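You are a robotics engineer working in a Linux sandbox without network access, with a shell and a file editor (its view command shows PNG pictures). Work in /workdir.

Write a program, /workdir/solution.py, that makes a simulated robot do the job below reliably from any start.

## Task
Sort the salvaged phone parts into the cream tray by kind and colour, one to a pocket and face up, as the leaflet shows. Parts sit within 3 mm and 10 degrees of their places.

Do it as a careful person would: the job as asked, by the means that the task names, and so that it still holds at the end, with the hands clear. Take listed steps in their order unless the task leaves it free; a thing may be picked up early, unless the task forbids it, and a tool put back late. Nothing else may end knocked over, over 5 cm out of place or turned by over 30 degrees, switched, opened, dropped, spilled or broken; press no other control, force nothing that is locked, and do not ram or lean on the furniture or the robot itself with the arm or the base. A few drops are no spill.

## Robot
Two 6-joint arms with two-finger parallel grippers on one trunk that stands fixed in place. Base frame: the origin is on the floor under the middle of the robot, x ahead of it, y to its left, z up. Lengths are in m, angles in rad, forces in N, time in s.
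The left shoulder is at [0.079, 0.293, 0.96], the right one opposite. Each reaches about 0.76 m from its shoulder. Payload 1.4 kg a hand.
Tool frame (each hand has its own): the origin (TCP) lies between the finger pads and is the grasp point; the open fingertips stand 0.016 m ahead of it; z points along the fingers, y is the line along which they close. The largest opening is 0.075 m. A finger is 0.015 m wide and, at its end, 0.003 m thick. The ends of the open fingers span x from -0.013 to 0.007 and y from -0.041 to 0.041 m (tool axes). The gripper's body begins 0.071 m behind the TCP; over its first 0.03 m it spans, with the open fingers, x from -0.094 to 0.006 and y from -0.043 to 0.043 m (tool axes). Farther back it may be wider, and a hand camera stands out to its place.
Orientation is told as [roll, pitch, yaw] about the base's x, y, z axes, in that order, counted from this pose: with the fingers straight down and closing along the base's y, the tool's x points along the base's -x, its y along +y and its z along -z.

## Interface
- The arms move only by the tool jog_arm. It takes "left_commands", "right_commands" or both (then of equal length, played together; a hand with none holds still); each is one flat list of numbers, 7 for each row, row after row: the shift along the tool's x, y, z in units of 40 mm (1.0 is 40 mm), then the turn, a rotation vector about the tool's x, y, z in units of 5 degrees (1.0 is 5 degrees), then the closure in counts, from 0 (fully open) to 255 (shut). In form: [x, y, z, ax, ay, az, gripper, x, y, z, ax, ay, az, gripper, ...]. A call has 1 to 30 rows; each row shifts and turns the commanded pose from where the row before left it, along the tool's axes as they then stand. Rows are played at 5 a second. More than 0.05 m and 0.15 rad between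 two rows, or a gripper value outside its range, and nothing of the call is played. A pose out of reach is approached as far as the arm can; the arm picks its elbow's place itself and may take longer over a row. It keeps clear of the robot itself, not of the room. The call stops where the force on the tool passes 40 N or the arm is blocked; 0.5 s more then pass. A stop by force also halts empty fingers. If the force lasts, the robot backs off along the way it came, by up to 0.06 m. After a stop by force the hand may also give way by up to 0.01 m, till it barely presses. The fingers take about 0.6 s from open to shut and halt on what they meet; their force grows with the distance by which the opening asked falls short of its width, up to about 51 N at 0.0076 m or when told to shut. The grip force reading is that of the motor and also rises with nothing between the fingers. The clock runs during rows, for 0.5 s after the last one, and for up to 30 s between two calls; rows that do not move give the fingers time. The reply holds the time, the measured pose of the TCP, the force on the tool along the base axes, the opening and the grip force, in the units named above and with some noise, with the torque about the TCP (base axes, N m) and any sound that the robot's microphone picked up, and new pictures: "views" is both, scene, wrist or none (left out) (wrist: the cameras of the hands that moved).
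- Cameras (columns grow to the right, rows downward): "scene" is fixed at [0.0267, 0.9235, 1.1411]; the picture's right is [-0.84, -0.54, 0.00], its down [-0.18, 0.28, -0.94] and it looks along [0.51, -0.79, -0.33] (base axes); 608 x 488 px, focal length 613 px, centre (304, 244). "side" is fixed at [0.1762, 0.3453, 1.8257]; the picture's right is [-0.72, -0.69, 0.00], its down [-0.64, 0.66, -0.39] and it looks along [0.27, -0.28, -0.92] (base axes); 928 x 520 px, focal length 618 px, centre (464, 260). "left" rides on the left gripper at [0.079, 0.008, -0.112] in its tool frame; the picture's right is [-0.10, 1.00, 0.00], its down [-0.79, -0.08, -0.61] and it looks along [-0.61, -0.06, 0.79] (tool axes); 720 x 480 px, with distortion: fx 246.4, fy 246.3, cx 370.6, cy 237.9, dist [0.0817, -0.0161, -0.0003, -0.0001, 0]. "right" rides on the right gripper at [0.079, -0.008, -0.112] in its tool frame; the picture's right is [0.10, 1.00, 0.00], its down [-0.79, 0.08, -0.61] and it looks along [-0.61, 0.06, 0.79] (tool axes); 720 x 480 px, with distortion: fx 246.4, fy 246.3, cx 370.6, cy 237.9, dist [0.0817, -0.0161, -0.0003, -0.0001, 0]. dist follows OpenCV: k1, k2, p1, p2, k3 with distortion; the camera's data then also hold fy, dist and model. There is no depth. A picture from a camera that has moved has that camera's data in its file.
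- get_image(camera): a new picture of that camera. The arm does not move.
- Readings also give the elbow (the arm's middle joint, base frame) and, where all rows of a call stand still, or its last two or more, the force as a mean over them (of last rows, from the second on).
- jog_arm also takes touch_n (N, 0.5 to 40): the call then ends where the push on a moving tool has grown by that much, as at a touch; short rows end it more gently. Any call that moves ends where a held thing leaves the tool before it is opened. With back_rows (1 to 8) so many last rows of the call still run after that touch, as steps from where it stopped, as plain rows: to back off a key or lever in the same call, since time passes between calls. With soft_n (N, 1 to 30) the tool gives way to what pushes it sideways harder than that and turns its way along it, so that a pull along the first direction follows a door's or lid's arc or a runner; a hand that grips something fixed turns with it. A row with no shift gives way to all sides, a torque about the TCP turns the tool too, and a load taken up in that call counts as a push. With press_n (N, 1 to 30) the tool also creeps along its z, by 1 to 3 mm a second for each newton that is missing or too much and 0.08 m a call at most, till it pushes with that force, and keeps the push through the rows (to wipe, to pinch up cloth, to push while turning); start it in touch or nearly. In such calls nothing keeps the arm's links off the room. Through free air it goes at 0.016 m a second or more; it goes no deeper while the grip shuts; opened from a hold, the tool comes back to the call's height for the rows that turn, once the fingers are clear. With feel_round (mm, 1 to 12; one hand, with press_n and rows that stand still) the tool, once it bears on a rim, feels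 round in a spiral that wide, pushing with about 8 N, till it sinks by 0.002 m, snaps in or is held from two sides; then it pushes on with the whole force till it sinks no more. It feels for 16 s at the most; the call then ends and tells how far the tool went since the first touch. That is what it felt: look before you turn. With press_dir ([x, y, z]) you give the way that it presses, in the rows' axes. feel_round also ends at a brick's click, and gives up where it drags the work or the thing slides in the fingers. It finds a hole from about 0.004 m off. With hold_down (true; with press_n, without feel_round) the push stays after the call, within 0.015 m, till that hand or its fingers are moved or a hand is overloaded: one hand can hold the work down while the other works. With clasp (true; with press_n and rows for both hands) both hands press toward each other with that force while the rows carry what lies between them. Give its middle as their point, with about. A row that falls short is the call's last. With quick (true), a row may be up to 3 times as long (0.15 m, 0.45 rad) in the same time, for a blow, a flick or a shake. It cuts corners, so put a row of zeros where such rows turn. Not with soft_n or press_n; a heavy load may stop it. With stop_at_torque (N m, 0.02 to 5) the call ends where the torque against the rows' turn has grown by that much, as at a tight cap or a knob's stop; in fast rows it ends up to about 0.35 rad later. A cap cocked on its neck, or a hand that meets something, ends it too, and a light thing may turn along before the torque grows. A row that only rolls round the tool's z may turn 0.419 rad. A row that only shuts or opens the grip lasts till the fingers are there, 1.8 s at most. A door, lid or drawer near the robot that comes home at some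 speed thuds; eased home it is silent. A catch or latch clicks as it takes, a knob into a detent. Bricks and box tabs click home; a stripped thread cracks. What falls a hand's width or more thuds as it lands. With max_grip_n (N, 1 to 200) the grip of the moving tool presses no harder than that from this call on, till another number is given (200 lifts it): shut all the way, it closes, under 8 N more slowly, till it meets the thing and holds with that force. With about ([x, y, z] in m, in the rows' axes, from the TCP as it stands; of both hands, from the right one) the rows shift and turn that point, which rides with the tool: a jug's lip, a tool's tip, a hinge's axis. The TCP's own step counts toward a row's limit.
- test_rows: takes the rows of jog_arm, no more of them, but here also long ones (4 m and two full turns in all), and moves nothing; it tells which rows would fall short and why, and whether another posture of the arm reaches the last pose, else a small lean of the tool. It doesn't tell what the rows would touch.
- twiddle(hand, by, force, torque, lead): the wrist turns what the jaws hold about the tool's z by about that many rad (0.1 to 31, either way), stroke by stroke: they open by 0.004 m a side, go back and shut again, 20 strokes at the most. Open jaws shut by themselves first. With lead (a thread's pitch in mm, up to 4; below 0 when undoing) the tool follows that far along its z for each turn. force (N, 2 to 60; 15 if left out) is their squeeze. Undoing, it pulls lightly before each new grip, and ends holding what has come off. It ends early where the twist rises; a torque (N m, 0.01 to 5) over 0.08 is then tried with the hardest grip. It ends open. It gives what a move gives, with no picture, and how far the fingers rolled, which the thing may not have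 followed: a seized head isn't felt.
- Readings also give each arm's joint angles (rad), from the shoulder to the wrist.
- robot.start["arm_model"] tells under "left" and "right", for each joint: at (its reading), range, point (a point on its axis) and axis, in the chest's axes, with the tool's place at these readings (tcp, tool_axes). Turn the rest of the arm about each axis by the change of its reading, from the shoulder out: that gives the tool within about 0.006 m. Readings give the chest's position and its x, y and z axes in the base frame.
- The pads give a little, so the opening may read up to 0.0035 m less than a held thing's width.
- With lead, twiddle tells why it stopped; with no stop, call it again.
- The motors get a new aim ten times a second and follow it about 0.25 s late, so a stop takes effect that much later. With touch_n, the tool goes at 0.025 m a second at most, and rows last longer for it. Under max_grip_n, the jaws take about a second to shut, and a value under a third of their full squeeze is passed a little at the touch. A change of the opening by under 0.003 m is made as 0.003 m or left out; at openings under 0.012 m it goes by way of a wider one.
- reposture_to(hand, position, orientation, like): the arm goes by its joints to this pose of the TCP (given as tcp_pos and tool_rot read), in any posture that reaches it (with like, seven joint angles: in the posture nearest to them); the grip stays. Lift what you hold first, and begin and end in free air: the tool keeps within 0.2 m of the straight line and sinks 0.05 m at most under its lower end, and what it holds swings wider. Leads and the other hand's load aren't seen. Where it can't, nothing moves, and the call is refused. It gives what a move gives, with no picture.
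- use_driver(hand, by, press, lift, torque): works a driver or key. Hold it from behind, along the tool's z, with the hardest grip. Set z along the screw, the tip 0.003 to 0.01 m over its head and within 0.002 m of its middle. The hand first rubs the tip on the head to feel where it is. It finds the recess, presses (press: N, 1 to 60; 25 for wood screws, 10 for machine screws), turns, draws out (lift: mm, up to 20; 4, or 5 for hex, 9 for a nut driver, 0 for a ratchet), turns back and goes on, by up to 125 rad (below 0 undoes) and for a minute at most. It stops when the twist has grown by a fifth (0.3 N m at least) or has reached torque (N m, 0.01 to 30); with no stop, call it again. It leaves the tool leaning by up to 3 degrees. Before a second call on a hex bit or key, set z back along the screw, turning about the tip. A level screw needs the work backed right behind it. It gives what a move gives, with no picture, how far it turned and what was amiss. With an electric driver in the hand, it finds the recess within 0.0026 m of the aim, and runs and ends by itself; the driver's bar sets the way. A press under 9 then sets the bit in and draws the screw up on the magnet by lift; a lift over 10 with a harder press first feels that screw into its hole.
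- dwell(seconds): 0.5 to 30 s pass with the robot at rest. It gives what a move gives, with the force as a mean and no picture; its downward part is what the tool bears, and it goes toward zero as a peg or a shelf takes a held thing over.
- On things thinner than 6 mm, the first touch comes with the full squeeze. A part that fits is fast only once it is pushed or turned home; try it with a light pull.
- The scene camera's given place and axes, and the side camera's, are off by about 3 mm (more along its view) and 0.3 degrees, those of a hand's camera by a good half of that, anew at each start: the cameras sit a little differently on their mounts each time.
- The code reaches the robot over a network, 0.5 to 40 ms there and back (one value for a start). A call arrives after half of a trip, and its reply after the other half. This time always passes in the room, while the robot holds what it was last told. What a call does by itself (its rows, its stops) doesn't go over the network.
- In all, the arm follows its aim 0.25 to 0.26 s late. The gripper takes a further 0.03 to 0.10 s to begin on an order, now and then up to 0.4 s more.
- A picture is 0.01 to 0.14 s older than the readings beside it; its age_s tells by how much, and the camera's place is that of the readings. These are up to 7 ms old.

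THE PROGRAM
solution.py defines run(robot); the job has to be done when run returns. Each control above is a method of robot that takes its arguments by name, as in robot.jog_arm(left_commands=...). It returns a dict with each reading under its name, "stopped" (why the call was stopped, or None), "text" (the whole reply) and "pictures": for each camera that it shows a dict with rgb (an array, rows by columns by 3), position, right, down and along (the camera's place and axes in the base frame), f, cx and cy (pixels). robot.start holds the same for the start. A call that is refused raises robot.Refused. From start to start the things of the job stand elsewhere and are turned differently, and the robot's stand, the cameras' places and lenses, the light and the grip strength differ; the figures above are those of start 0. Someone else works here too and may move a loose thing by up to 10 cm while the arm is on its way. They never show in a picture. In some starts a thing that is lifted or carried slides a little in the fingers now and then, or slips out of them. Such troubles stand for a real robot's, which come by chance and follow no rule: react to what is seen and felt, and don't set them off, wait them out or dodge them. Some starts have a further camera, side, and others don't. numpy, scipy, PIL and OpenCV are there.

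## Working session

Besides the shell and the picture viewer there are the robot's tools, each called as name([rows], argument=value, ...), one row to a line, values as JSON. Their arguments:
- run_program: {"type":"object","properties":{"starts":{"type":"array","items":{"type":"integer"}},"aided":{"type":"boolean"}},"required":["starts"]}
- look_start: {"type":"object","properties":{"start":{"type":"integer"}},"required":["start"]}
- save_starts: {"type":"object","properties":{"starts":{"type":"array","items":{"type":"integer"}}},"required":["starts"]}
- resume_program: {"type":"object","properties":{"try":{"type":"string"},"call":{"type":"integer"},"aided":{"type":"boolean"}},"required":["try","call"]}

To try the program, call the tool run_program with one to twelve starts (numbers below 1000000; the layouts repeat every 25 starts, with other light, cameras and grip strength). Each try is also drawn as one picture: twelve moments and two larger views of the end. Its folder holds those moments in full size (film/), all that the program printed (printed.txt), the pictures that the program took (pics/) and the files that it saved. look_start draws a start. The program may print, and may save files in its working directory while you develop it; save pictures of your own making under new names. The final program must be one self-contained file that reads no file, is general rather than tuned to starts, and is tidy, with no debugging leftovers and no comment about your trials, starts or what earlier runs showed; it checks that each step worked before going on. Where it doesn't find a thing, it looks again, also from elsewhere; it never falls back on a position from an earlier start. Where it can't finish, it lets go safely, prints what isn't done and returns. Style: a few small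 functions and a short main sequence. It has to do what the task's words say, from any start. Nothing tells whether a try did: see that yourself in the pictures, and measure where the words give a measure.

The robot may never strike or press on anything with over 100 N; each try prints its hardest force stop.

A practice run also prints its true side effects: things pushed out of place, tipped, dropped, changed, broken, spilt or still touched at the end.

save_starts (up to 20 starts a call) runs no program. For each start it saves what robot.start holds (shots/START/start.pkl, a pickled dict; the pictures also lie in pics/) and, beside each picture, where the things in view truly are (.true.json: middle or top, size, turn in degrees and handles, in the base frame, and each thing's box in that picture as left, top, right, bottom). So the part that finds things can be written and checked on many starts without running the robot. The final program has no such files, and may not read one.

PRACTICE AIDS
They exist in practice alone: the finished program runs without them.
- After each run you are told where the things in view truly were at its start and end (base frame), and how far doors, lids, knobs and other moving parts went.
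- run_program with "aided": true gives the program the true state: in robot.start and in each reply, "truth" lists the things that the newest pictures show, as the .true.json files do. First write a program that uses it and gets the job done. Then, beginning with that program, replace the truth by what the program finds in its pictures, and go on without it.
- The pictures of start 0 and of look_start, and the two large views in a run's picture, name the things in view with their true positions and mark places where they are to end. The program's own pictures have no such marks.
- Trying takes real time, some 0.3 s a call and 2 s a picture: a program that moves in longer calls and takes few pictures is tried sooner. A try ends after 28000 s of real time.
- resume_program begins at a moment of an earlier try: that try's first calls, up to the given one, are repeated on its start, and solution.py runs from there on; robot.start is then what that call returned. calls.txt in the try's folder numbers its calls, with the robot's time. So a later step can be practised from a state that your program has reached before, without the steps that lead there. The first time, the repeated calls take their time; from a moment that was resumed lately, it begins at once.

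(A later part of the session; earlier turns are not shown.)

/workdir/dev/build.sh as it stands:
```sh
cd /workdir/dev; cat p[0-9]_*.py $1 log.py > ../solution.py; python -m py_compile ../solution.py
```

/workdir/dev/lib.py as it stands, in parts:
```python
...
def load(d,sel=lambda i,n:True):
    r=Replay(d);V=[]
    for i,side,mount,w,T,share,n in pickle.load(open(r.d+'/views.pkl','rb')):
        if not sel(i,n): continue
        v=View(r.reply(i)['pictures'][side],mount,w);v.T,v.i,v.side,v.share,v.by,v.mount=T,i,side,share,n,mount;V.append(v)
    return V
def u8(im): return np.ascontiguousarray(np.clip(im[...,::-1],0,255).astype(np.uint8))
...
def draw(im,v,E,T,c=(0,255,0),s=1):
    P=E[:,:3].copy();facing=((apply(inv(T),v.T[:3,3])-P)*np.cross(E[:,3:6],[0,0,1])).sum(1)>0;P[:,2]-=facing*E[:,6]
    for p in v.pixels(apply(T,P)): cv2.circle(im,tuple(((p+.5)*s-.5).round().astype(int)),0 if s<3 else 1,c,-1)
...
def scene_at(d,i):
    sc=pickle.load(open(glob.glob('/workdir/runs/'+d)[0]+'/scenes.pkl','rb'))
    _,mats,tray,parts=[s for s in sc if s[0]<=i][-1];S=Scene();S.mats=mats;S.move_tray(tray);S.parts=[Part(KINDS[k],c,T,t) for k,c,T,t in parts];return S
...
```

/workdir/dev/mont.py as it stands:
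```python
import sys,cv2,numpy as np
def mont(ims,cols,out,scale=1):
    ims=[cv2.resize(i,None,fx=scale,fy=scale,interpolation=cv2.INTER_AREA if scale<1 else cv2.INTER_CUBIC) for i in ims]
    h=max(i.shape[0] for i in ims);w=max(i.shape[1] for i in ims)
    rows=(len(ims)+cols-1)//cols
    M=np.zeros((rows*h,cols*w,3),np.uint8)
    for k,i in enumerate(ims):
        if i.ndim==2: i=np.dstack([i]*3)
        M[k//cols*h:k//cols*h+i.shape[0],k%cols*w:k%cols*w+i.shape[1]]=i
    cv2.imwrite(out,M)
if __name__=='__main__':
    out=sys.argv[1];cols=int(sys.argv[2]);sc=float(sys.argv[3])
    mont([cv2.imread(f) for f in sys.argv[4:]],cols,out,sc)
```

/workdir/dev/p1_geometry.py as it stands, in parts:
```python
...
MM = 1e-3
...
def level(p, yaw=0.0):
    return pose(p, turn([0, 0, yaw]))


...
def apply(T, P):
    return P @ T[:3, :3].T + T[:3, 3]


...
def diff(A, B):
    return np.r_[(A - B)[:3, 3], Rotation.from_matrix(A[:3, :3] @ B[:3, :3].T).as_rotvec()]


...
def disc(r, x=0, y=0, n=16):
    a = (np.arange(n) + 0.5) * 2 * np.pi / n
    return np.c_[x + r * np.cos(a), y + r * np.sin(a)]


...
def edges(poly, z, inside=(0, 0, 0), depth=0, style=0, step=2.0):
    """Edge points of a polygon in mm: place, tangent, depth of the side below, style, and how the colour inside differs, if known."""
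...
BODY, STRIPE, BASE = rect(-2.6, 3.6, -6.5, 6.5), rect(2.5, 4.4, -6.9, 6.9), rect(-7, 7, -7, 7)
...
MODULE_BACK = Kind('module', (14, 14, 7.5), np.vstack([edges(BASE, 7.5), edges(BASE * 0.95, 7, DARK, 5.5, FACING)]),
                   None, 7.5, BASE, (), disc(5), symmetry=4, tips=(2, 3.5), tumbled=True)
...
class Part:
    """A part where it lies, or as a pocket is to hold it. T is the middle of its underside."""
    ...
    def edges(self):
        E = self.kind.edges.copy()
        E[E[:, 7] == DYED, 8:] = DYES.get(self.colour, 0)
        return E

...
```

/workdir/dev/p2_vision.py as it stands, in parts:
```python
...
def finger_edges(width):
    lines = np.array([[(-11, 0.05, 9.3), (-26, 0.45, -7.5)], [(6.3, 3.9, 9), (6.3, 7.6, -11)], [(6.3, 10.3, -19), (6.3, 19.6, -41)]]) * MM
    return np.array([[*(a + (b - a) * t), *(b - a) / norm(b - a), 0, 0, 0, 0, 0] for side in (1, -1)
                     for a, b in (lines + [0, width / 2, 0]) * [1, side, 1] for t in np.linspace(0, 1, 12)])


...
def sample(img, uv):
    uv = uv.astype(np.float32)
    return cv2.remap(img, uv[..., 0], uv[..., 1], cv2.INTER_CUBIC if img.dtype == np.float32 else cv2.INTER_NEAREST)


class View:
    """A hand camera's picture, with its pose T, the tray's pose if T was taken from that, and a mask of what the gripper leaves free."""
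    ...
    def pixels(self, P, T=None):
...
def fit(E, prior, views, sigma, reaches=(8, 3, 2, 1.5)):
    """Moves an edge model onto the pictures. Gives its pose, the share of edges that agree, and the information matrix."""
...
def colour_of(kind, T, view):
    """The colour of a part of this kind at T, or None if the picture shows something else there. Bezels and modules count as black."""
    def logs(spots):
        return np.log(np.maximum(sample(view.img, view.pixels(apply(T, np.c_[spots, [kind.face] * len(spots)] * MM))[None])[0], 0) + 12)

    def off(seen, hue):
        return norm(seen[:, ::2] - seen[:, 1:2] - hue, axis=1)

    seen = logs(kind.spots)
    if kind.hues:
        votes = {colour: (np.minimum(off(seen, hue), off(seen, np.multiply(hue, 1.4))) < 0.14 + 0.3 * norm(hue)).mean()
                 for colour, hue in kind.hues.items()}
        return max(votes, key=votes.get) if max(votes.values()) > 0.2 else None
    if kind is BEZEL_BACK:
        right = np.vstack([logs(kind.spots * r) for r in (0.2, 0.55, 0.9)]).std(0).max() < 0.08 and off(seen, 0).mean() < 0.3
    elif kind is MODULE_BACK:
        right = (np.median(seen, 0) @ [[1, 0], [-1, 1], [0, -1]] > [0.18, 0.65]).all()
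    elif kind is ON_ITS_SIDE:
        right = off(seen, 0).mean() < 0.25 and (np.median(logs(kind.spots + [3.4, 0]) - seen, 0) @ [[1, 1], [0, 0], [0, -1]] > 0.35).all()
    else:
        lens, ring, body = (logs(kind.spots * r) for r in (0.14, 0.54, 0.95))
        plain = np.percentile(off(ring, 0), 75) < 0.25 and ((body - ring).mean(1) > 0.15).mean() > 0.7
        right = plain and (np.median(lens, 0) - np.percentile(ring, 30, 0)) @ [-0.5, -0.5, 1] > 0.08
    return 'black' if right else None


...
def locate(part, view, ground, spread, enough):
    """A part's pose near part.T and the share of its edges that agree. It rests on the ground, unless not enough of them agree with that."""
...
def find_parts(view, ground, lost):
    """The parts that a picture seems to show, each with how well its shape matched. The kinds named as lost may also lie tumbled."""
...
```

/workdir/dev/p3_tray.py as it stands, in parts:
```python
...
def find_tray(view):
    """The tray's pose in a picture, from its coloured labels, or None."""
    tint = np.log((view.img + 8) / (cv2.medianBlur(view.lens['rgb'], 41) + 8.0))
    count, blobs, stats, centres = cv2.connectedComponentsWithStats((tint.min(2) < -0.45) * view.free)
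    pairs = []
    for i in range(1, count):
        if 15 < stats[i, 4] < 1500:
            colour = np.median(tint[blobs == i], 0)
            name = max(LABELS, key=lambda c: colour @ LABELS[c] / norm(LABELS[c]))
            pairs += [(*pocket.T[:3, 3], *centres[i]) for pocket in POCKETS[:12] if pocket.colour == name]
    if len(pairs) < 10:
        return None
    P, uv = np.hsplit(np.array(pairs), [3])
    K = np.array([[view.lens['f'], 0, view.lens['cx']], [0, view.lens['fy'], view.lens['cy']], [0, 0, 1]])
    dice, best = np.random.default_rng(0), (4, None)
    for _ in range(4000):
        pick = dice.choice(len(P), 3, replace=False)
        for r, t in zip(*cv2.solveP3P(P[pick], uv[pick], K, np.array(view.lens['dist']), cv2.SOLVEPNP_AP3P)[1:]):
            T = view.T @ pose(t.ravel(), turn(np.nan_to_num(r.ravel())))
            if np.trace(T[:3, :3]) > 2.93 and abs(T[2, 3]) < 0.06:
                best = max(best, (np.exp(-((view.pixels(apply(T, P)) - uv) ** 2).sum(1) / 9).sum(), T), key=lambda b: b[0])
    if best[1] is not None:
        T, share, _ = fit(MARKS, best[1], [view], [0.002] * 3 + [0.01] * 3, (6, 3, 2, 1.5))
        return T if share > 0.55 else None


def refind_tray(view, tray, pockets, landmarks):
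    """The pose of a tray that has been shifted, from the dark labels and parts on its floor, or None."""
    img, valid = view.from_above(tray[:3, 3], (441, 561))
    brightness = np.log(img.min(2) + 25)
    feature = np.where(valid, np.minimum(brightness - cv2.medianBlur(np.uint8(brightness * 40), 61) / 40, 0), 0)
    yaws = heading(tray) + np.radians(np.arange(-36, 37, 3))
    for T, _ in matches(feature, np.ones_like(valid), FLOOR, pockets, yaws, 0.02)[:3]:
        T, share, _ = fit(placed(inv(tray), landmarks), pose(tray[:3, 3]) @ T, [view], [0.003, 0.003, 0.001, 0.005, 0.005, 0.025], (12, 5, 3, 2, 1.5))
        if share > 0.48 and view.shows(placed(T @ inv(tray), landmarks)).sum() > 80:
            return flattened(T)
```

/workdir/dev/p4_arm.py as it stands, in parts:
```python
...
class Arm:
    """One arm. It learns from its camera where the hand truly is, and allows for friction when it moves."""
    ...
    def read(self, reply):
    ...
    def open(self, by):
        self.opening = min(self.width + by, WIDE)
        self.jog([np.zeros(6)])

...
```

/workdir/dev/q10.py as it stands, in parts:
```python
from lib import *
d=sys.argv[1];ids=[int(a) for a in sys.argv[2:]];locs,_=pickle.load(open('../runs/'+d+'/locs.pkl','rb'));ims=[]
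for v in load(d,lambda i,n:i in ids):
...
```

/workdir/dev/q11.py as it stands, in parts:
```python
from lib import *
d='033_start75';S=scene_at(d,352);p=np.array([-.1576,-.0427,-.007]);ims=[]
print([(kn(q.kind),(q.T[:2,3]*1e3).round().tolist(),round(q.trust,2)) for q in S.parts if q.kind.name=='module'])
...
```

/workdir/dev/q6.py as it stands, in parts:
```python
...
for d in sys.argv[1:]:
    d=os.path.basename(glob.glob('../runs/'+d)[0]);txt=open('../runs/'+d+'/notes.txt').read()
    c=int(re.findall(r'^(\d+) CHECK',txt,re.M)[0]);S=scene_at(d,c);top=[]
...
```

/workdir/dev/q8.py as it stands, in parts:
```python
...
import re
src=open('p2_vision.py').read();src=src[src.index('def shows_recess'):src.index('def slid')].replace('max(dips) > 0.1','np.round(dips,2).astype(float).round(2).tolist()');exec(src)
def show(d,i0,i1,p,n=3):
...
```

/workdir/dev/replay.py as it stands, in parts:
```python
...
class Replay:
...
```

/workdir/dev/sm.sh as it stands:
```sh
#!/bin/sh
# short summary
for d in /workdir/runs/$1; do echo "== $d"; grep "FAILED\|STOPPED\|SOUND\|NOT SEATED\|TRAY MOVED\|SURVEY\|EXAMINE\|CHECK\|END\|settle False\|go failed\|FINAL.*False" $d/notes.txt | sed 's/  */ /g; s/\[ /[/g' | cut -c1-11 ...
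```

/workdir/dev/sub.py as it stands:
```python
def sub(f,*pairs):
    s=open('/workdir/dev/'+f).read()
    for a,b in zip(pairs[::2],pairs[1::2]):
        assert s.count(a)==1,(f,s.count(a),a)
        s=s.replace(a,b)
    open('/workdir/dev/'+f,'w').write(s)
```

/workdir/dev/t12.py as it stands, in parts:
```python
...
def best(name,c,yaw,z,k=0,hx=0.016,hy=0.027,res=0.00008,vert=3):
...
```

```bash
cd /workdir/dev; grep -l "locate down" ../runs/*/notes.txt; cat > q12.py <<'EOF'
from lib import *
def stats(v,T):
    def L(P,z): return np.log(np.maximum(0,sample(v.img,v.pixels(apply(T,np.c_[P,[z]*len(P)]*MM))[None])[0])+12)
    top=np.median(L(disc(5),7.5),0);ring=L(disc(11.5,n=48),7.5)@[1,0,-1];w=np.log(v.img[::8,::8][v.free[::8,::8]>0]+12)
    side=L(edges(BASE,0)[:,:2]/MM,4)[:,0]
    return 'rb %.2f cast %.2f ring %s dark %.2f'%(top@[1,0,-1],np.median(w@[1,0,-1]),(np.sort(ring)[-4:]/(top@[1,0,-1])).astype(float).round(2).tolist(),np.sort(side)[3]-top[0])
print('false')
for d,ids in (('031_start83',(18,20,709,16)),('030_start89',(700,18,696)),('030_start95',(875,879,50,22)),('027_start68',(625,623,16,46))):
    S=scene_at(d,10000)
    for v in load(d,lambda i,n:i in ids):
        for part,score in find_parts(v,S.ground,{'module'}):
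            if part.kind is MODULE_BACK:
                T,share=S.locate(part,v,.001)
                if share*max(share,score)>.3: print(d[-7:],v.i,round(share,2),stats(v,T))
print('true')
for d in sorted(glob.glob('../runs/*')):
    if os.path.exists(d+'/locs.pkl') and 'locate down' in open(d+'/notes.txt').read():
        d=os.path.basename(d);L=[l for l in pickle.load(open('../runs/'+d+'/locs.pkl','rb'))[0] if l[1]=='down']
        for v in load(d,lambda i,n:i in [l[0] for l in L]):
            l=[l for l in L if l[0]==v.i][-1];print(d[-11:],v.i,round(l[6],2),stats(v,l[5]))
d='033_start75';S=scene_at(d,352)
for v in load(d,lambda i,n:365<=i<374):
    T,share=S.locate(Part(MODULE_BACK,'black',level([-.1576,-.0427,-.007],.52)),v,.002);print(v.i,round(share,2),stats(v,T))
EOF
python q12.py
```

```text
../runs/029_start60/notes.txt
../runs/029_start64/notes.txt
../runs/033_start75/notes.txt
false
start83 16 0.48 rb 0.92 cast 0.05 ring [0.27, 0.42, 0.46, 0.48] dark -0.67
start83 18 0.54 rb 0.98 cast 0.06 ring [0.36, 0.39, 0.42, 0.58] dark -0.67
start83 20 0.49 rb 0.98 cast 0.05 ring [0.2, 0.45, 0.65, 0.87] dark -0.21
start83 709 0.5 rb 0.96 cast 0.05 ring [0.73, 0.8, 0.83, 0.84] dark -0.07
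start83 709 0.55 rb 0.95 cast 0.05 ring [0.75, 0.84, 0.88, 0.89] dark -0.45
start89 18 0.53 rb 1.02 cast 0.16 ring [0.17, 0.28, 0.28, 0.31] dark -0.70
start89 696 0.54 rb 0.97 cast 0.14 ring [0.79, 0.83, 0.92, 0.93] dark -0.38
start89 700 0.67 rb 0.98 cast 0.14 ring [0.75, 0.81, 0.9, 0.92] dark -0.18
start89 700 0.58 rb 1.04 cast 0.14 ring [0.92, 0.93, 0.96, 0.98] dark -0.05
start95 22 0.51 rb 0.96 cast 0.06 ring [0.07, 0.19, 0.74, 0.85] dark -0.14
start95 50 0.51 rb 0.99 cast 0.09 ring [-0.01, 0.37, 0.6, 0.87] dark -0.54
start95 875 0.74 rb 0.88 cast 0.05 ring [0.89, 0.89, 0.9, 0.92] dark -0.25
start95 879 0.72 rb 0.93 cast 0.06 ring [0.89, 0.9, 0.9, 0.92] dark -0.52
start95 879 0.65 rb 0.93 cast 0.06 ring [0.83, 0.85, 0.87, 0.95] dark -0.26
start68 16 0.56 rb 0.94 cast 0.04 ring [0.06, 0.29, 0.36, 0.41] dark -0.41
start68 46 0.55 rb 0.88 cast 0.03 ring [0.17, 0.31, 0.38, 0.44] dark -1.07
start68 623 0.76 rb 0.90 cast 0.05 ring [0.74, 0.78, 0.78, 0.81] dark -0.58
start68 625 0.79 rb 0.90 cast 0.04 ring [0.77, 0.8, 0.83, 0.83] dark -0.21
start68 625 0.48 rb 0.91 cast 0.04 ring [0.66, 0.77, 0.8, 0.83] dark -0.08
true
029_start60 122 0.56 rb 1.22 cast 0.20 ring [0.15, 0.16, 0.17, 0.18] dark -0.04
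029_start60 124 0.1 rb 0.93 cast 0.19 ring [0.22, 0.23, 0.25, 0.28] dark -0.23
029_start60 182 0.6 rb 1.23 cast 0.12 ring [0.25, 0.26, 0.3, 0.34] dark -1.63
029_start60 276 0.5 rb 1.15 cast 0.15 ring [0.35, 0.35, 0.37, 0.39] dark -1.29
029_start64 86 0.4 rb 0.73 cast 0.16 ring [0.49, 0.5, 0.55, 0.63] dark -1.49
029_start64 95 0.46 rb 0.73 cast 0.16 ring [0.5, 0.5, 0.52, 0.57] dark -1.49
029_start64 104 0.39 rb 0.73 cast 0.16 ring [0.51, 0.51, 0.53, 0.55] dark -1.48
029_start64 133 0.54 rb 1.18 cast 0.23 ring [0.16, 0.17, 0.19, 0.2] dark -0.14
029_start64 135 0.21 rb 0.94 cast 0.23 ring [0.21, 0.22, 0.24, 0.3] dark -0.14
029_start64 177 0.52 rb 1.00 cast 0.15 ring [0.42, 0.42, 0.42, 0.43] dark -1.31
029_start64 187 0.52 rb 0.96 cast 0.15 ring [0.43, 0.44, 0.44, 0.47] dark -1.31
029_start64 197 0.49 rb 0.99 cast 0.15 ring [0.42, 0.42, 0.45, 0.46] dark -1.31
029_start64 206 0.86 rb 1.30 cast 0.14 ring [0.12, 0.12, 0.13, 0.16] dark -1.42
029_start64 209 0.48 rb 1.11 cast 0.14 ring [0.13, 0.15, 0.18, 0.24] dark -1.08
029_start64 219 0.85 rb 1.27 cast 0.18 ring [0.12, 0.14, 0.14, 0.18] dark -1.39
029_start64 221 0.59 rb 0.95 cast 0.14 ring [0.42, 0.44, 0.45, 0.46] dark -1.52
029_start64 314 0.35 rb 0.64 cast 0.15 ring [0.55, 0.55, 0.58, 0.6] dark -1.48
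029_start64 322 0.73 rb 1.28 cast 0.14 ring [0.13, 0.14, 0.15, 0.18] dark -1.23
029_start64 326 0.3 rb 1.13 cast 0.14 ring [0.15, 0.23, 0.27, 0.28] dark -0.98
029_start64 338 0.88 rb 1.26 cast 0.17 ring [0.13, 0.14, 0.14, 0.2] dark -1.42
029_start64 340 0.59 rb 0.91 cast 0.14 ring [0.42, 0.45, 0.45, 0.47] dark -1.52
029_start64 403 0.76 rb 1.34 cast 0.20 ring [0.09, 0.09, 0.09, 0.1] dark -0.04
029_start64 405 0.04 rb 1.15 cast 0.20 ring [0.1, 0.13, 0.14, 0.14] dark 0.04
033_start75 421 0.65 rb 1.28 cast 0.14 ring [0.16, 0.17, 0.19, 0.19] dark -1.52
369 0.85 rb 1.13 cast -0.06 ring [-0.02, -0.02, -0.02, 0.03] dark -1.41
371 0.72 rb 1.14 cast -0.03 ring [-0.02, -0.02, -0.02, -0.02] dark -1.63
373 0.72 rb 1.26 cast -0.03 ring [-0.04, -0.03, -0.03, -0.03] dark -0.80
```

```bash
cd /workdir/dev; cat > ed.py <<'EOF'
from sub import sub
sub('p2_vision.py',"(np.median(seen, 0) @ [[1, 0], [-1, 1], [0, -1]] > [0.18, 0.65]).all()","(np.median(seen, 0) @ [[1, 0], [0, 1], [-1, -1]] > [1.06, 0.65]).all()")
EOF
python ed.py; mkdir -p bak/v11; cp p[0-9]_*.py log.py bak/v11/; sh build.sh
```

```text
(no output)
```

run_program(starts=[86,88,90,91,92,94])

```text
start 86: the program ran to its end; ended at 2205 s after 1095 calls; force stops 0; side effects: none; picture: runs/034_start86/film.png
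truly, at the start (base frame, m): charge port board middle [0.502, -0.194, 0.732], turned 82.0 degrees; charge port board middle [0.567, -0.19, 0.732], turned -102.0 degrees; charge port board middle [0.545, 0.506, 0.732], turned 102.0 degrees; charge port board middle [0.608, 0.508, 0.732], turned 103.0 degrees; charge port board middle [0.552, 0.415, 0.732], turned -82.0 degrees; charge port board middle [0.422, 0.502, 0.732], turned -95.0 degrees; dual sim holder middle [0.433, -0.106, 0.731], turned -88.0 degrees; dual sim holder middle [0.5, -0.102, 0.731], turned 95.0 degrees; dual sim holder middle [0.441, -0.199, 0.731], turned 91.0 degrees; dual sim holder middle [0.364, 0.501, 0.731], turned -109.0 degrees; dual sim holder middle [0.563, -0.097, 0.731], turned -97.0 degrees; dual sim holder middle [0.608, 0.416, 0.731], turned 76.0 degrees; camera bezel middle [0.315, -0.115, 0.731], turned -104.0 degrees; camera module middle [0.283, 0.218, 0.724], turned 26.0 degrees; camera bezel middle [0.317, -0.207, 0.731], turned -74.0 degrees; camera module middle [0.289, -0.113, 0.734], turned 22.0 degrees
truly, at the end (base frame, m): charge port board middle [0.511, 0.26, 0.729], turned -91.0 degrees; charge port board middle [0.55, 0.262, 0.729], turned -91.0 degrees; charge port board middle [0.554, 0.162, 0.729], turned -89.0 degrees; charge port board middle [0.515, 0.159, 0.729], turned -91.0 degrees; charge port board middle [0.558, 0.061, 0.729], turned -89.0 degrees; charge port board middle [0.518, 0.06, 0.729], turned -88.0 degrees; dual sim holder middle [0.464, 0.034, 0.728], turned -87.0 degrees; dual sim holder middle [0.462, 0.093, 0.728], turned -88.0 degrees; dual sim holder middle [0.427, 0.093, 0.728], turned -88.0 degrees; dual sim holder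 middle [0.428, 0.034, 0.728], turned -87.0 degrees; dual sim holder middle [0.392, 0.092, 0.728], turned -88.0 degrees; dual sim holder middle [0.394, 0.032, 0.728], turned -88.0 degrees; camera bezel middle [0.398, 0.153, 0.728], turned 3.0 degrees; camera module middle [0.444, 0.255, 0.731], turned 92.0 degrees; camera bezel middle [0.397, 0.198, 0.728], turned 92.0 degrees; camera module middle [0.395, 0.254, 0.731], turned -178.0 degrees
Trouble with a bezel: the fingers missed it.
Trouble with a bezel: the hand did not settle.
Trouble with a bezel: the hand did not settle.
All parts are in their pockets.

start 88: the program ran to its end; ended at 1437 s after 799 calls; force stops 0; side effects: none; picture: runs/034_start88/film.png
truly, at the start (base frame, m): charge port board middle [0.564, -0.317, 0.732], turned 67.0 degrees; charge port board middle [0.628, -0.331, 0.732], turned -118.0 degrees; charge port board middle [0.563, 0.415, 0.732], turned 105.0 degrees; charge port board middle [0.625, 0.42, 0.732], turned 106.0 degrees; charge port board middle [0.575, 0.324, 0.732], turned -79.0 degrees; charge port board middle [0.44, 0.405, 0.732], turned -91.0 degrees; dual sim holder middle [0.521, -0.214, 0.731], turned -103.0 degrees; dual sim holder middle [0.587, -0.228, 0.731], turned 79.0 degrees; dual sim holder middle [0.504, -0.306, 0.731], turned 76.0 degrees; dual sim holder middle [0.382, 0.4, 0.731], turned -106.0 degrees; dual sim holder middle [0.649, -0.24, 0.731], turned -112.0 degrees; dual sim holder middle [0.63, 0.329, 0.731], turned 79.0 degrees; camera bezel middle [0.406, -0.191, 0.731], turned -120.0 degrees; camera module middle [0.505, 0.271, 0.727], turned -65.0 degrees; camera bezel middle [0.383, -0.28, 0.731],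 turned -89.0 degrees; camera module middle [0.553, -0.287, 0.727], turned 147.0 degrees
truly, at the end (base frame, m): charge port board middle [0.616, 0.16, 0.729], turned -92.0 degrees; charge port board middle [0.577, 0.161, 0.729], turned -89.0 degrees; charge port board middle [0.615, 0.061, 0.729], turned -89.0 degrees; charge port board middle [0.577, 0.06, 0.729], turned -90.0 degrees; charge port board middle [0.615, -0.041, 0.729], turned -90.0 degrees; charge port board middle [0.577, -0.041, 0.729], turned -91.0 degrees; dual sim holder middle [0.522, -0.006, 0.728], turned -92.0 degrees; dual sim holder middle [0.522, -0.064, 0.728], turned -88.0 degrees; dual sim holder middle [0.486, -0.005, 0.728], turned -89.0 degrees; dual sim holder middle [0.486, -0.064, 0.728], turned -90.0 degrees; dual sim holder middle [0.451, -0.006, 0.728], turned -91.0 degrees; dual sim holder middle [0.452, -0.065, 0.728], turned -88.0 degrees; camera bezel middle [0.459, 0.103, 0.728], turned -1.0 degrees; camera module middle [0.512, 0.194, 0.731], turned -91.0 degrees; camera bezel middle [0.46, 0.056, 0.728], turned -90.0 degrees; camera module middle [0.461, 0.156, 0.731], turned 89.0 degrees
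Trouble with a module: it slipped.
Trouble with a module: the fingers missed it.
Trouble with a blue board: it is not there.
Trouble with a module: it is in its pocket after all.
All parts are in their pockets.

start 90: the program ran to its end; ended at 2009 s after 1157 calls; force stops 0; side effects: none; picture: runs/034_start90/film.png
truly, at the start (base frame, m): charge port board middle [0.49, -0.277, 0.732], turned 79.0 degrees; charge port board middle [0.555, -0.276, 0.732], turned -105.0 degrees; charge port board middle [0.559, 0.463, 0.732], turned 101.0 degrees; charge port board middle [0.622, 0.464, 0.732], turned 102.0 degrees; charge port board middle [0.565, 0.371, 0.732], turned -83.0 degrees; charge port board middle [0.437, 0.461, 0.732], turned -95.0 degrees; dual sim holder middle [0.426, -0.186, 0.731], turned -91.0 degrees; dual sim holder middle [0.493, -0.185, 0.731], turned 92.0 degrees; dual sim holder middle [0.429, -0.279, 0.731], turned 88.0 degrees; dual sim holder middle [0.378, 0.46, 0.731], turned -110.0 degrees; dual sim holder middle [0.556, -0.183, 0.731], turned -100.0 degrees; dual sim holder middle [0.621, 0.372, 0.731], turned 75.0 degrees; camera bezel middle [0.308, -0.189, 0.731], turned -107.0 degrees; camera module middle [0.313, 0.117, 0.724], turned 73.0 degrees; camera bezel middle [0.305, -0.281, 0.731], turned -77.0 degrees; camera module middle [0.53, -0.181, 0.734], turned 49.0 degrees
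truly, at the end (base frame, m): charge port board middle [0.519, 0.213, 0.729], turned -92.0 degrees; charge port board middle [0.557, 0.212, 0.729], turned -89.0 degrees; charge port board middle [0.558, 0.112, 0.729], turned -92.0 degrees; charge port board middle [0.518, 0.112, 0.729], turned -90.0 degrees; charge port board middle [0.559, 0.012, 0.729], turned -93.0 degrees; charge port board middle [0.519, 0.013, 0.729], turned -91.0 degrees; dual sim holder middle [0.464, -0.011, 0.728], turned -90.0 degrees; dual sim holder middle [0.464, 0.048, 0.728], turned -90.0 degrees; dual sim holder middle [0.429, 0.048, 0.728], turned -90.0 degrees; dual sim holder middle [0.429, -0.011, 0.728], turned -89.0 degrees; dual sim holder middle [0.393, 0.048, 0.728], turned -90.0 degrees; dual sim holder middle [0.393, -0.011, 0.728], turned -88.0 degrees; camera bezel middle [0.402, 0.155, 0.728], turned -88.0 degrees; camera module middle [0.454, 0.248, 0.731], turned 90.0 degrees; camera bezel middle [0.403, 0.109, 0.728], turned 91.0 degrees; camera module middle [0.404, 0.209, 0.731], turned 92.0 degrees
Trouble with a bezel: the fingers missed it.
Trouble with a bezel: the fingers missed it.
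Trouble with a module: it is in its pocket after all.
Trouble with a blue board: the fingers missed it.
Trouble with a module: the hand did not settle.
Trouble with a module: the hand did not settle.
All parts are in their pockets.

start 91: the program ran to its end; ended at 2131 s after 954 calls; force stops 0; side effects: none; picture: runs/034_start91/film.png
truly, at the start (base frame, m): charge port board middle [0.535, -0.32, 0.732], turned 78.0 degrees; charge port board middle [0.6, -0.321, 0.732], turned -107.0 degrees; charge port board middle [0.513, 0.418, 0.732], turned 98.0 degrees; charge port board middle [0.576, 0.415, 0.732], turned 98.0 degrees; charge port board middle [0.513, 0.326, 0.732], turned -87.0 degrees; charge port board middle [0.39, 0.423, 0.732], turned -99.0 degrees; dual sim holder middle [0.473, -0.228, 0.731], turned -92.0 degrees; dual sim holder middle [0.54, -0.228, 0.731], turned 91.0 degrees; dual sim holder middle [0.474, -0.321, 0.731], turned 87.0 degrees; dual sim holder middle [0.332, 0.426, 0.731], turned -114.0 degrees; dual sim holder middle [0.603, -0.228, 0.731], turned -101.0 degrees; dual sim holder middle [0.569, 0.323, 0.731], turned 72.0 degrees; camera bezel middle [0.355, -0.228, 0.731], turned -108.0 degrees; camera module middle [0.472, 0.468, 0.727], turned -55.0 degrees; camera bezel middle [0.35, -0.32, 0.731], turned -78.0 degrees; camera module middle [0.357, -0.191, 0.727], turned -137.0 degrees
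truly, at the end (base frame, m): charge port board middle [0.566, 0.159, 0.729], turned -89.0 degrees; charge port board middle [0.527, 0.16, 0.729], turned -92.0 degrees; charge port board middle [0.527, 0.06, 0.729], turned -90.0 degrees; charge port board middle [0.566, 0.06, 0.729], turned -89.0 degrees; charge port board middle [0.567, -0.041, 0.729], turned -91.0 degrees; charge port board middle [0.527, -0.04, 0.729], turned -93.0 degrees; dual sim holder middle [0.472, -0.005, 0.728], turned -88.0 degrees; dual sim holder middle [0.472, -0.064, 0.728], turned -88.0 degrees; dual sim holder middle [0.437, -0.005, 0.728], turned -92.0 degrees; dual sim holder middle [0.438, -0.065, 0.728], turned -90.0 degrees; dual sim holder middle [0.402, -0.005, 0.728], turned -92.0 degrees; dual sim holder middle [0.402, -0.065, 0.728], turned -91.0 degrees; camera bezel middle [0.462, 0.057, 0.728], turned 1.0 degrees; camera module middle [0.472, 0.468, 0.727], turned -55.0 degrees; camera bezel middle [0.411, 0.104, 0.728], turned 0.0 degrees; camera module middle [0.357, -0.191, 0.727], turned -137.0 degrees
Trouble with a bezel: it did not get there.
Not done: no red holder, bezel, module, module, module, module in its pocket.

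start 92: the program ran to its end; ended at 1208 s after 723 calls; force stops 0; side effects: none; picture: runs/034_start92/film.png
truly, at the start (base frame, m): charge port board middle [0.558, -0.448, 0.732], turned 71.0 degrees; charge port board middle [0.623, -0.457, 0.732], turned -114.0 degrees; charge port board middle [0.513, 0.323, 0.732], turned 98.0 degrees; charge port board middle [0.575, 0.319, 0.732], turned 98.0 degrees; charge port board middle [0.512, 0.231, 0.732], turned -87.0 degrees; charge port board middle [0.39, 0.329, 0.732], turned -99.0 degrees; dual sim holder middle [0.508, -0.348, 0.731], turned -99.0 degrees; dual sim holder middle [0.575, -0.357, 0.731], turned 83.0 degrees; dual sim holder middle [0.497, -0.441, 0.731], turned 80.0 degrees; dual sim holder middle [0.332, 0.332, 0.731], turned -114.0 degrees; dual sim holder middle [0.637, -0.365, 0.731], turned -108.0 degrees; dual sim holder middle [0.568, 0.228, 0.731], turned 72.0 degrees; camera bezel middle [0.391, -0.333, 0.731], turned -116.0 degrees; camera module middle [0.499, 0.271, 0.727], turned 68.0 degrees; camera bezel middle [0.375, -0.424, 0.731], turned -85.0 degrees; camera module middle [0.436, -0.363, 0.727], turned 79.0 degrees
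truly, at the end (base frame, m): charge port board middle [0.566, 0.059, 0.729], turned -89.0 degrees; charge port board middle [0.528, 0.06, 0.729], turned -91.0 degrees; charge port board middle [0.528, -0.041, 0.729], turned -90.0 degrees; charge port board middle [0.566, -0.04, 0.729], turned -91.0 degrees; charge port board middle [0.566, -0.14, 0.729], turned -90.0 degrees; charge port board middle [0.527, -0.14, 0.729], turned -90.0 degrees; dual sim holder middle [0.472, -0.105, 0.728], turned -90.0 degrees; dual sim holder middle [0.471, -0.164, 0.728], turned -90.0 degrees; dual sim holder middle [0.437, -0.105, 0.728], turned -91.0 degrees; dual sim holder middle [0.436, -0.165, 0.728], turned -92.0 degrees; dual sim holder middle [0.402, -0.104, 0.728], turned -88.0 degrees; dual sim holder middle [0.401, -0.164, 0.728], turned -90.0 degrees; camera bezel middle [0.41, 0.003, 0.728], turned -89.0 degrees; camera module middle [0.461, 0.056, 0.731], turned 90.0 degrees; camera bezel middle [0.41, -0.043, 0.728], turned -90.0 degrees; camera module middle [0.41, 0.057, 0.731], turned 178.0 degrees
Trouble with a yellow holder: the fingers missed it.
All parts are in their pockets.

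start 94: the program ran to its end; ended at 91 s after 35 calls; force stops 0; side effects: none; picture: runs/034_start94/film.png
truly, at the start (base frame, m): charge port board middle [0.508, -0.239, 0.732], turned 84.0 degrees; charge port board middle [0.572, -0.233, 0.732], turned -101.0 degrees; charge port board middle [0.488, 0.465, 0.732], turned 96.0 degrees; charge port board middle [0.55, 0.46, 0.732], turned 96.0 degrees; charge port board middle [0.484, 0.373, 0.732], turned -89.0 degrees; charge port board middle [0.365, 0.475, 0.732], turned -101.0 degrees; dual sim holder middle [0.436, -0.153, 0.731], turned -86.0 degrees; dual sim holder middle [0.503, -0.147, 0.731], turned 96.0 degrees; dual sim holder middle [0.446, -0.247, 0.731], turned 93.0 degrees; dual sim holder middle [0.307, 0.48, 0.731], turned -116.0 degrees; dual sim holder middle [0.565, -0.141, 0.731], turned -95.0 degrees; dual sim holder middle [0.54, 0.368, 0.731], turned 70.0 degrees; camera bezel middle [0.319, -0.165, 0.731], turned -102.0 degrees; camera module middle [0.598, 0.161, 0.724], turned -61.0 degrees; camera bezel middle [0.323, -0.257, 0.731], turned -72.0 degrees; camera module middle [0.322, -0.122, 0.727], turned -106.0 degrees
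truly, at the end (base frame, m): charge port board middle [0.508, -0.239, 0.732], turned 84.0 degrees; charge port board middle [0.572, -0.233, 0.732], turned -101.0 degrees; charge port board middle [0.488, 0.465, 0.732], turned 96.0 degrees; charge port board middle [0.55, 0.46, 0.732], turned 96.0 degrees; charge port board middle [0.484, 0.373, 0.732], turned -89.0 degrees; charge port board middle [0.365, 0.475, 0.732], turned -101.0 degrees; dual sim holder middle [0.436, -0.153, 0.731], turned -86.0 degrees; dual sim holder middle [0.503, -0.147, 0.731], turned 96.0 degrees; dual sim holder middle [0.446, -0.247, 0.731], turned 93.0 degrees; dual sim holder middle [0.307, 0.48, 0.731], turned -116.0 degrees; dual sim holder middle [0.565, -0.141, 0.731], turned -95.0 degrees; dual sim holder middle [0.54, 0.368, 0.731], turned 70.0 degrees; camera bezel middle [0.319, -0.165, 0.731], turned -102.0 degrees; camera module middle [0.598, 0.161, 0.724], turned -61.0 degrees; camera bezel middle [0.323, -0.257, 0.731], turned -72.0 degrees; camera module middle [0.322, -0.122, 0.727], turned -106.0 degrees
Not done: the tray was not found, so no part was sorted.
```

```bash
cd /workdir/dev; cat ../runs/034_start94/notes.txt | sed 's/  */ /g' | cut -c1-140 | head -30; ls ../runs/034_start94/pics | tr '\n' ' '; echo; ./sm.sh '034_start91' 70
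```

```text
3 SURVEY left
25 mats {'left': array([ -8.3, 316.2, -86.9])}
25 seen module [-178.2 147.2 -6.8 -3.9 6.9 55.6] 0.93
25 seen module [-104.8 312.3 -3.7 -6.5 -10.8 491.1] 0.83
25 seen bezel [-71.1 274.7 2.9 -3.2 8.3 144.6] 0.83
25 seen black board [ -64.7 367.6 3.3 8.4 -5.3 -187.5] 0.69
25 seen black board [ 55.4 264.5 3.8 -10.9 -18.7 14.7] 0.68
25 seen module [170.1 51.5 -7. -4.9 -3.3 512.2] 0.67
25 seen purple holder [ 111.4 260.1 3.3 -16.8 -12.2 2798.7] 0.66
25 seen yellow holder [-123.2 372.6 3.3 -0.4 -5.1 -445.6] 0.65
25 seen green board [ 58.8 356.8 3.1 6.2 -7.1 -3029. ] 0.45
25 seen green board [ 122.7 351.2 3.5 25. -20.3 -3035.1] 0.45
25 seen green board [ 38.5 2.6 3.5 -6.6 19.5 -24.9] 0.21
25 seen black board [ 316.2 68.9 -7. -13.2 19.3 -2073. ] 0.16
35 END 132 s
000_left.json 000_left.png 000_right.json 000_right.png 000_scene.json 000_scene.png 000_side.json 000_side.png 004_left.json 004_left.png 007_left.json 007_left.png 009_left.json 009_left.png 012_left.json 012_left.png 014_left.json 014_left.png 017_left.json 017_left.png 019_left.json 019_left.png 021_left.json 021_left.png 024_left.json 024_left.png 026_left.json 026_left.png 029_left.json 029_left.png 031_left.json 031_left.png 037_right.json 037_right.png 039_right.json 039_right.png 042_right.json 042_right.png 044_right.json 044_right.png 
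== /workdir/runs/034_start91
3 SURVEY left
29 SURVEY right
60 TRAY MOVED [-13.4 -7.2 0. 0. 0. -3.8]
65 TRAY MOVED [-13.6 -7. 0. 0. 0. -2.1]
67 TRAY MOVED [-1.8 -0.7 0. 0. 0. -1.6]
308 TRAY MOVED [-4.9 -1.1 0. 0. 0. -1. ]
339 TRAY MOVED [-2. 2.1 0. 0. 0. -2.1]
344 TRAY MOVED [-1.4 1.8 0. 0. 0. -2.1]
429 TRAY MOVED [-2.4 3. 0. 0. 0. -0.2]
431 TRAY MOVED [-2.7 2.9 0. 0. 0. -0.8]
478 STOPPED stopped in row 21 (right hand): the held thing left the tool; the commanded pose is now the measur
478 go failed False [12.9 -43.6 0. 2.6 1. -28.3]
478 FAILED it did not get there
480 EXAMINE [-8.7 -44. 0. ]
486 SURVEY right
509 SURVEY left
545 TRAY MOVED [-3.9 4.3 0. 0. 0. -0.1]
547 TRAY MOVED [-3.9 3.7 0. 0. 0. -1.3]
551 TRAY MOVED [-3.4 3.1 0. 0. 0. -3. ]
554 TRAY MOVED [-3.4 3.5 0. 0. 0. -0.9]
568 TRAY MOVED [-4.8 3.9 0. 0. 0. -1.2]
571 TRAY MOVED [-3.9 3.8 0. 0. 0. -1.9]
574 TRAY MOVED [-4.5 3.6 0. 0. 0. -1.8]
577 TRAY MOVED [-3.8 3.9 0. 0. 0. -1.7]
577 SURVEY right
579 TRAY MOVED [-2.5 -0.9 0. 0. 0. -0.7]
600 SURVEY left
622 SURVEY left
646 SURVEY right
668 SURVEY right
691 SURVEY left
713 SURVEY left
736 SURVEY right
758 SURVEY right
781 SURVEY left
803 SURVEY left
827 SURVEY right
849 SURVEY right
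873 SURVEY left
895 CHECK
908 EXAMINE [-9.9 -66.1 0. ]
914 FINAL red holder bezel [6.6 -7.2 2.8 -2.8 4.3 66. ] 0.65 False
914 FINAL bezel bezel [-0.2 46.5 0.2 1.6 -5.6 1582.2] 0.52 False
914 FINAL module black board [-20.4 32. 1.8 454.9 506.6 -1634.4] 0.25 False
914 FINAL module bezel [-0.4 -54.7 0.1 -7.2 13.5 7. ] 0.64 False
914 FINAL module black board [30.8 31.9 1.8 454.9 506.6 -1634.4] 0.25 False
914 FINAL module bezel [-0.2 -53.8 0.2 1.6 -5.6 1582.2] 0.52 False
914 CHECK
927 FINAL red holder bezel [6.6 -7.2 2.8 -2.8 4.3 66. ] 0.65 False
927 FINAL bezel bezel [-0.2 46.5 0.2 1.6 -5.6 1582.2] 0.52 False
927 FINAL module black board [-20.4 32. 1.8 454.9 506.6 -1634.4] 0.25 False
927 FINAL module bezel [-0.4 -54.7 0.1 -7.2 13.5 7. ] 0.64 False
927 FINAL module black board [30.8 31.9 1.8 454.9 506.6 -1634.4] 0.25 False
927 FINAL module bezel [-0.2 -53.8 0.2 1.6 -5.6 1582.2] 0.52 False
927 CHECK
940 FINAL red holder bezel [6.6 -7.2 2.8 -2.8 4.3 66. ] 0.65 False
940 FINAL bezel bezel [-0.2 46.5 0.2 1.6 -5.6 1582.2] 0.52 False
940 FINAL module black board [-20.4 32. 1.8 454.9 506.6 -1634.4] 0.25 False
940 FINAL module bezel [-0.4 -54.7 0.1 -7.2 13.5 7. ] 0.64 False
940 FINAL module black board [30.8 31.9 1.8 454.9 506.6 -1634.4] 0.25 False
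940 FINAL module bezel [-0.2 -53.8 0.2 1.6 -5.6 1582.2] 0.52 False
940 CHECK
953 FINAL red holder bezel [6.6 -7.2 2.8 -2.8 4.3 66. ] 0.65 False
953 FINAL bezel bezel [-0.2 46.5 0.2 1.6 -5.6 1582.2] 0.52 False
953 FINAL module black board [-20.4 32. 1.8 454.9 506.6 -1634.4] 0.25 False
953 FINAL module bezel [-0.4 -54.7 0.1 -7.2 13.5 7. ] 0.64 False
953 FINAL module black board [30.8 31.9 1.8 454.9 506.6 -1634.4] 0.25 False
953 FINAL module bezel [-0.2 -53.8 0.2 1.6 -5.6 1582.2] 0.52 False
954 END 1904 s
```

```bash
cd /workdir/dev; cat > q13.py <<'EOF'
from lib import *
d='034_start94';r=Replay(d);ims=[]
for v in load(d,lambda i,n:i>25):
    p=v.lens;bare=View(p)
    class A: pass
    print(v.i,v.side,np.array(p['position']).round(3).tolist())
    ims.append(u8(p['rgb']))
    try: arm
    except NameError: arm=Arm(r,'right')
    bare.T=arm.given_mount
    T,share,_=fit(finger_edges(arm.width),np.eye(4),[bare],[0.002]*3+[0.003]*3,(9,3,2,1.5))
    draw(ims[-1],bare,finger_edges(arm.width),T)
    t=find_tray(v);print('   fingers',round(share,2),diff(T,np.eye(4))*1e3,'tray',t is not None and diff(t,np.eye(4))*1e3)
mont(ims,2,'m1.png')
EOF
python q13.py
```

```text
28 right [0.332, -0.038, 1.049]
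   fingers 0.9 [-1.4  1.6 -0.5  1.9 -2.3 -1. ] tray False
30 right [0.309, 0.046, 0.98]
   fingers 0.89 [-1.4  1.6 -0.5  2.  -2.5 -1. ] tray False
32 right [0.267, -0.107, 1.021]
   fingers 0.86 [-1.3  1.6 -0.5  1.9 -2.  -0.9] tray False
34 right [0.37, -0.149, 1.016]
   fingers 0.9 [-1.4  1.6 -0.6  1.5 -2.  -0.8] tray False
```

View /workdir/dev/m1.png

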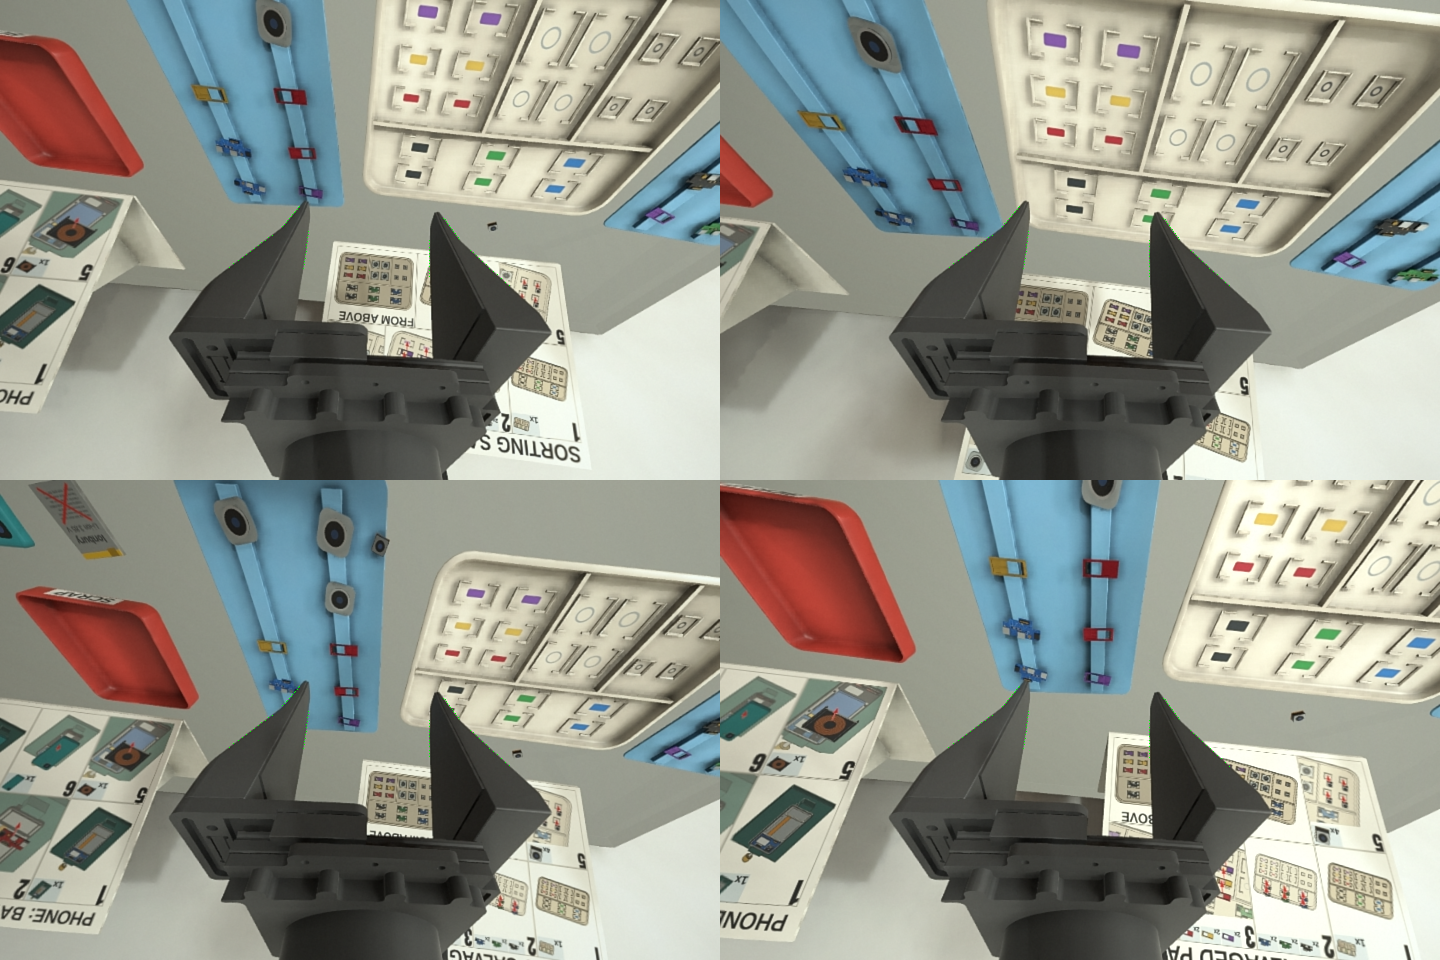

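```bash
cd /workdir/dev; cat > q14.py <<'EOF'
from lib import *
src=open('p3_tray.py').read();src=src[:src.index('def refind_tray')]
src=src.replace("    if len(pairs) < 10:","    print('pairs',len(pairs))\n    if len(pairs) < 10:").replace("            if np.trace(T[:3, :3]) > 2.93 and abs(T[2, 3]) < 0.06:","            if np.trace(T[:3, :3]) > 2.5:").replace("        return T if share","        print(round(best[0],1),diff(best[1],np.eye(4))*1e3,np.trace(best[1][:3,:3]).round(3),round(share,2),diff(T,np.eye(4))*1e3)\n        return T if share")
exec(src)
for v in load('034_start94',lambda i,n:i>25 or i<3): print(v.i,v.side);find_tray(v)
EOF
python q14.py
```

```text
2 left
pairs 116
12.0 [-0.1 -0.   0.   0.4  4.2  0.1] 3.0 0.98 [-0.  0.  0.  0. -0.  0.]
28 right
pairs 164
4.1 [417.1 126.   44.7  10.  297.1 138.1] 2.894 0.16 [417.9 125.6  44.3  15.1 297.5 138.4]
30 right
pairs 134
32 right
pairs 194
34 right
pairs 186
```

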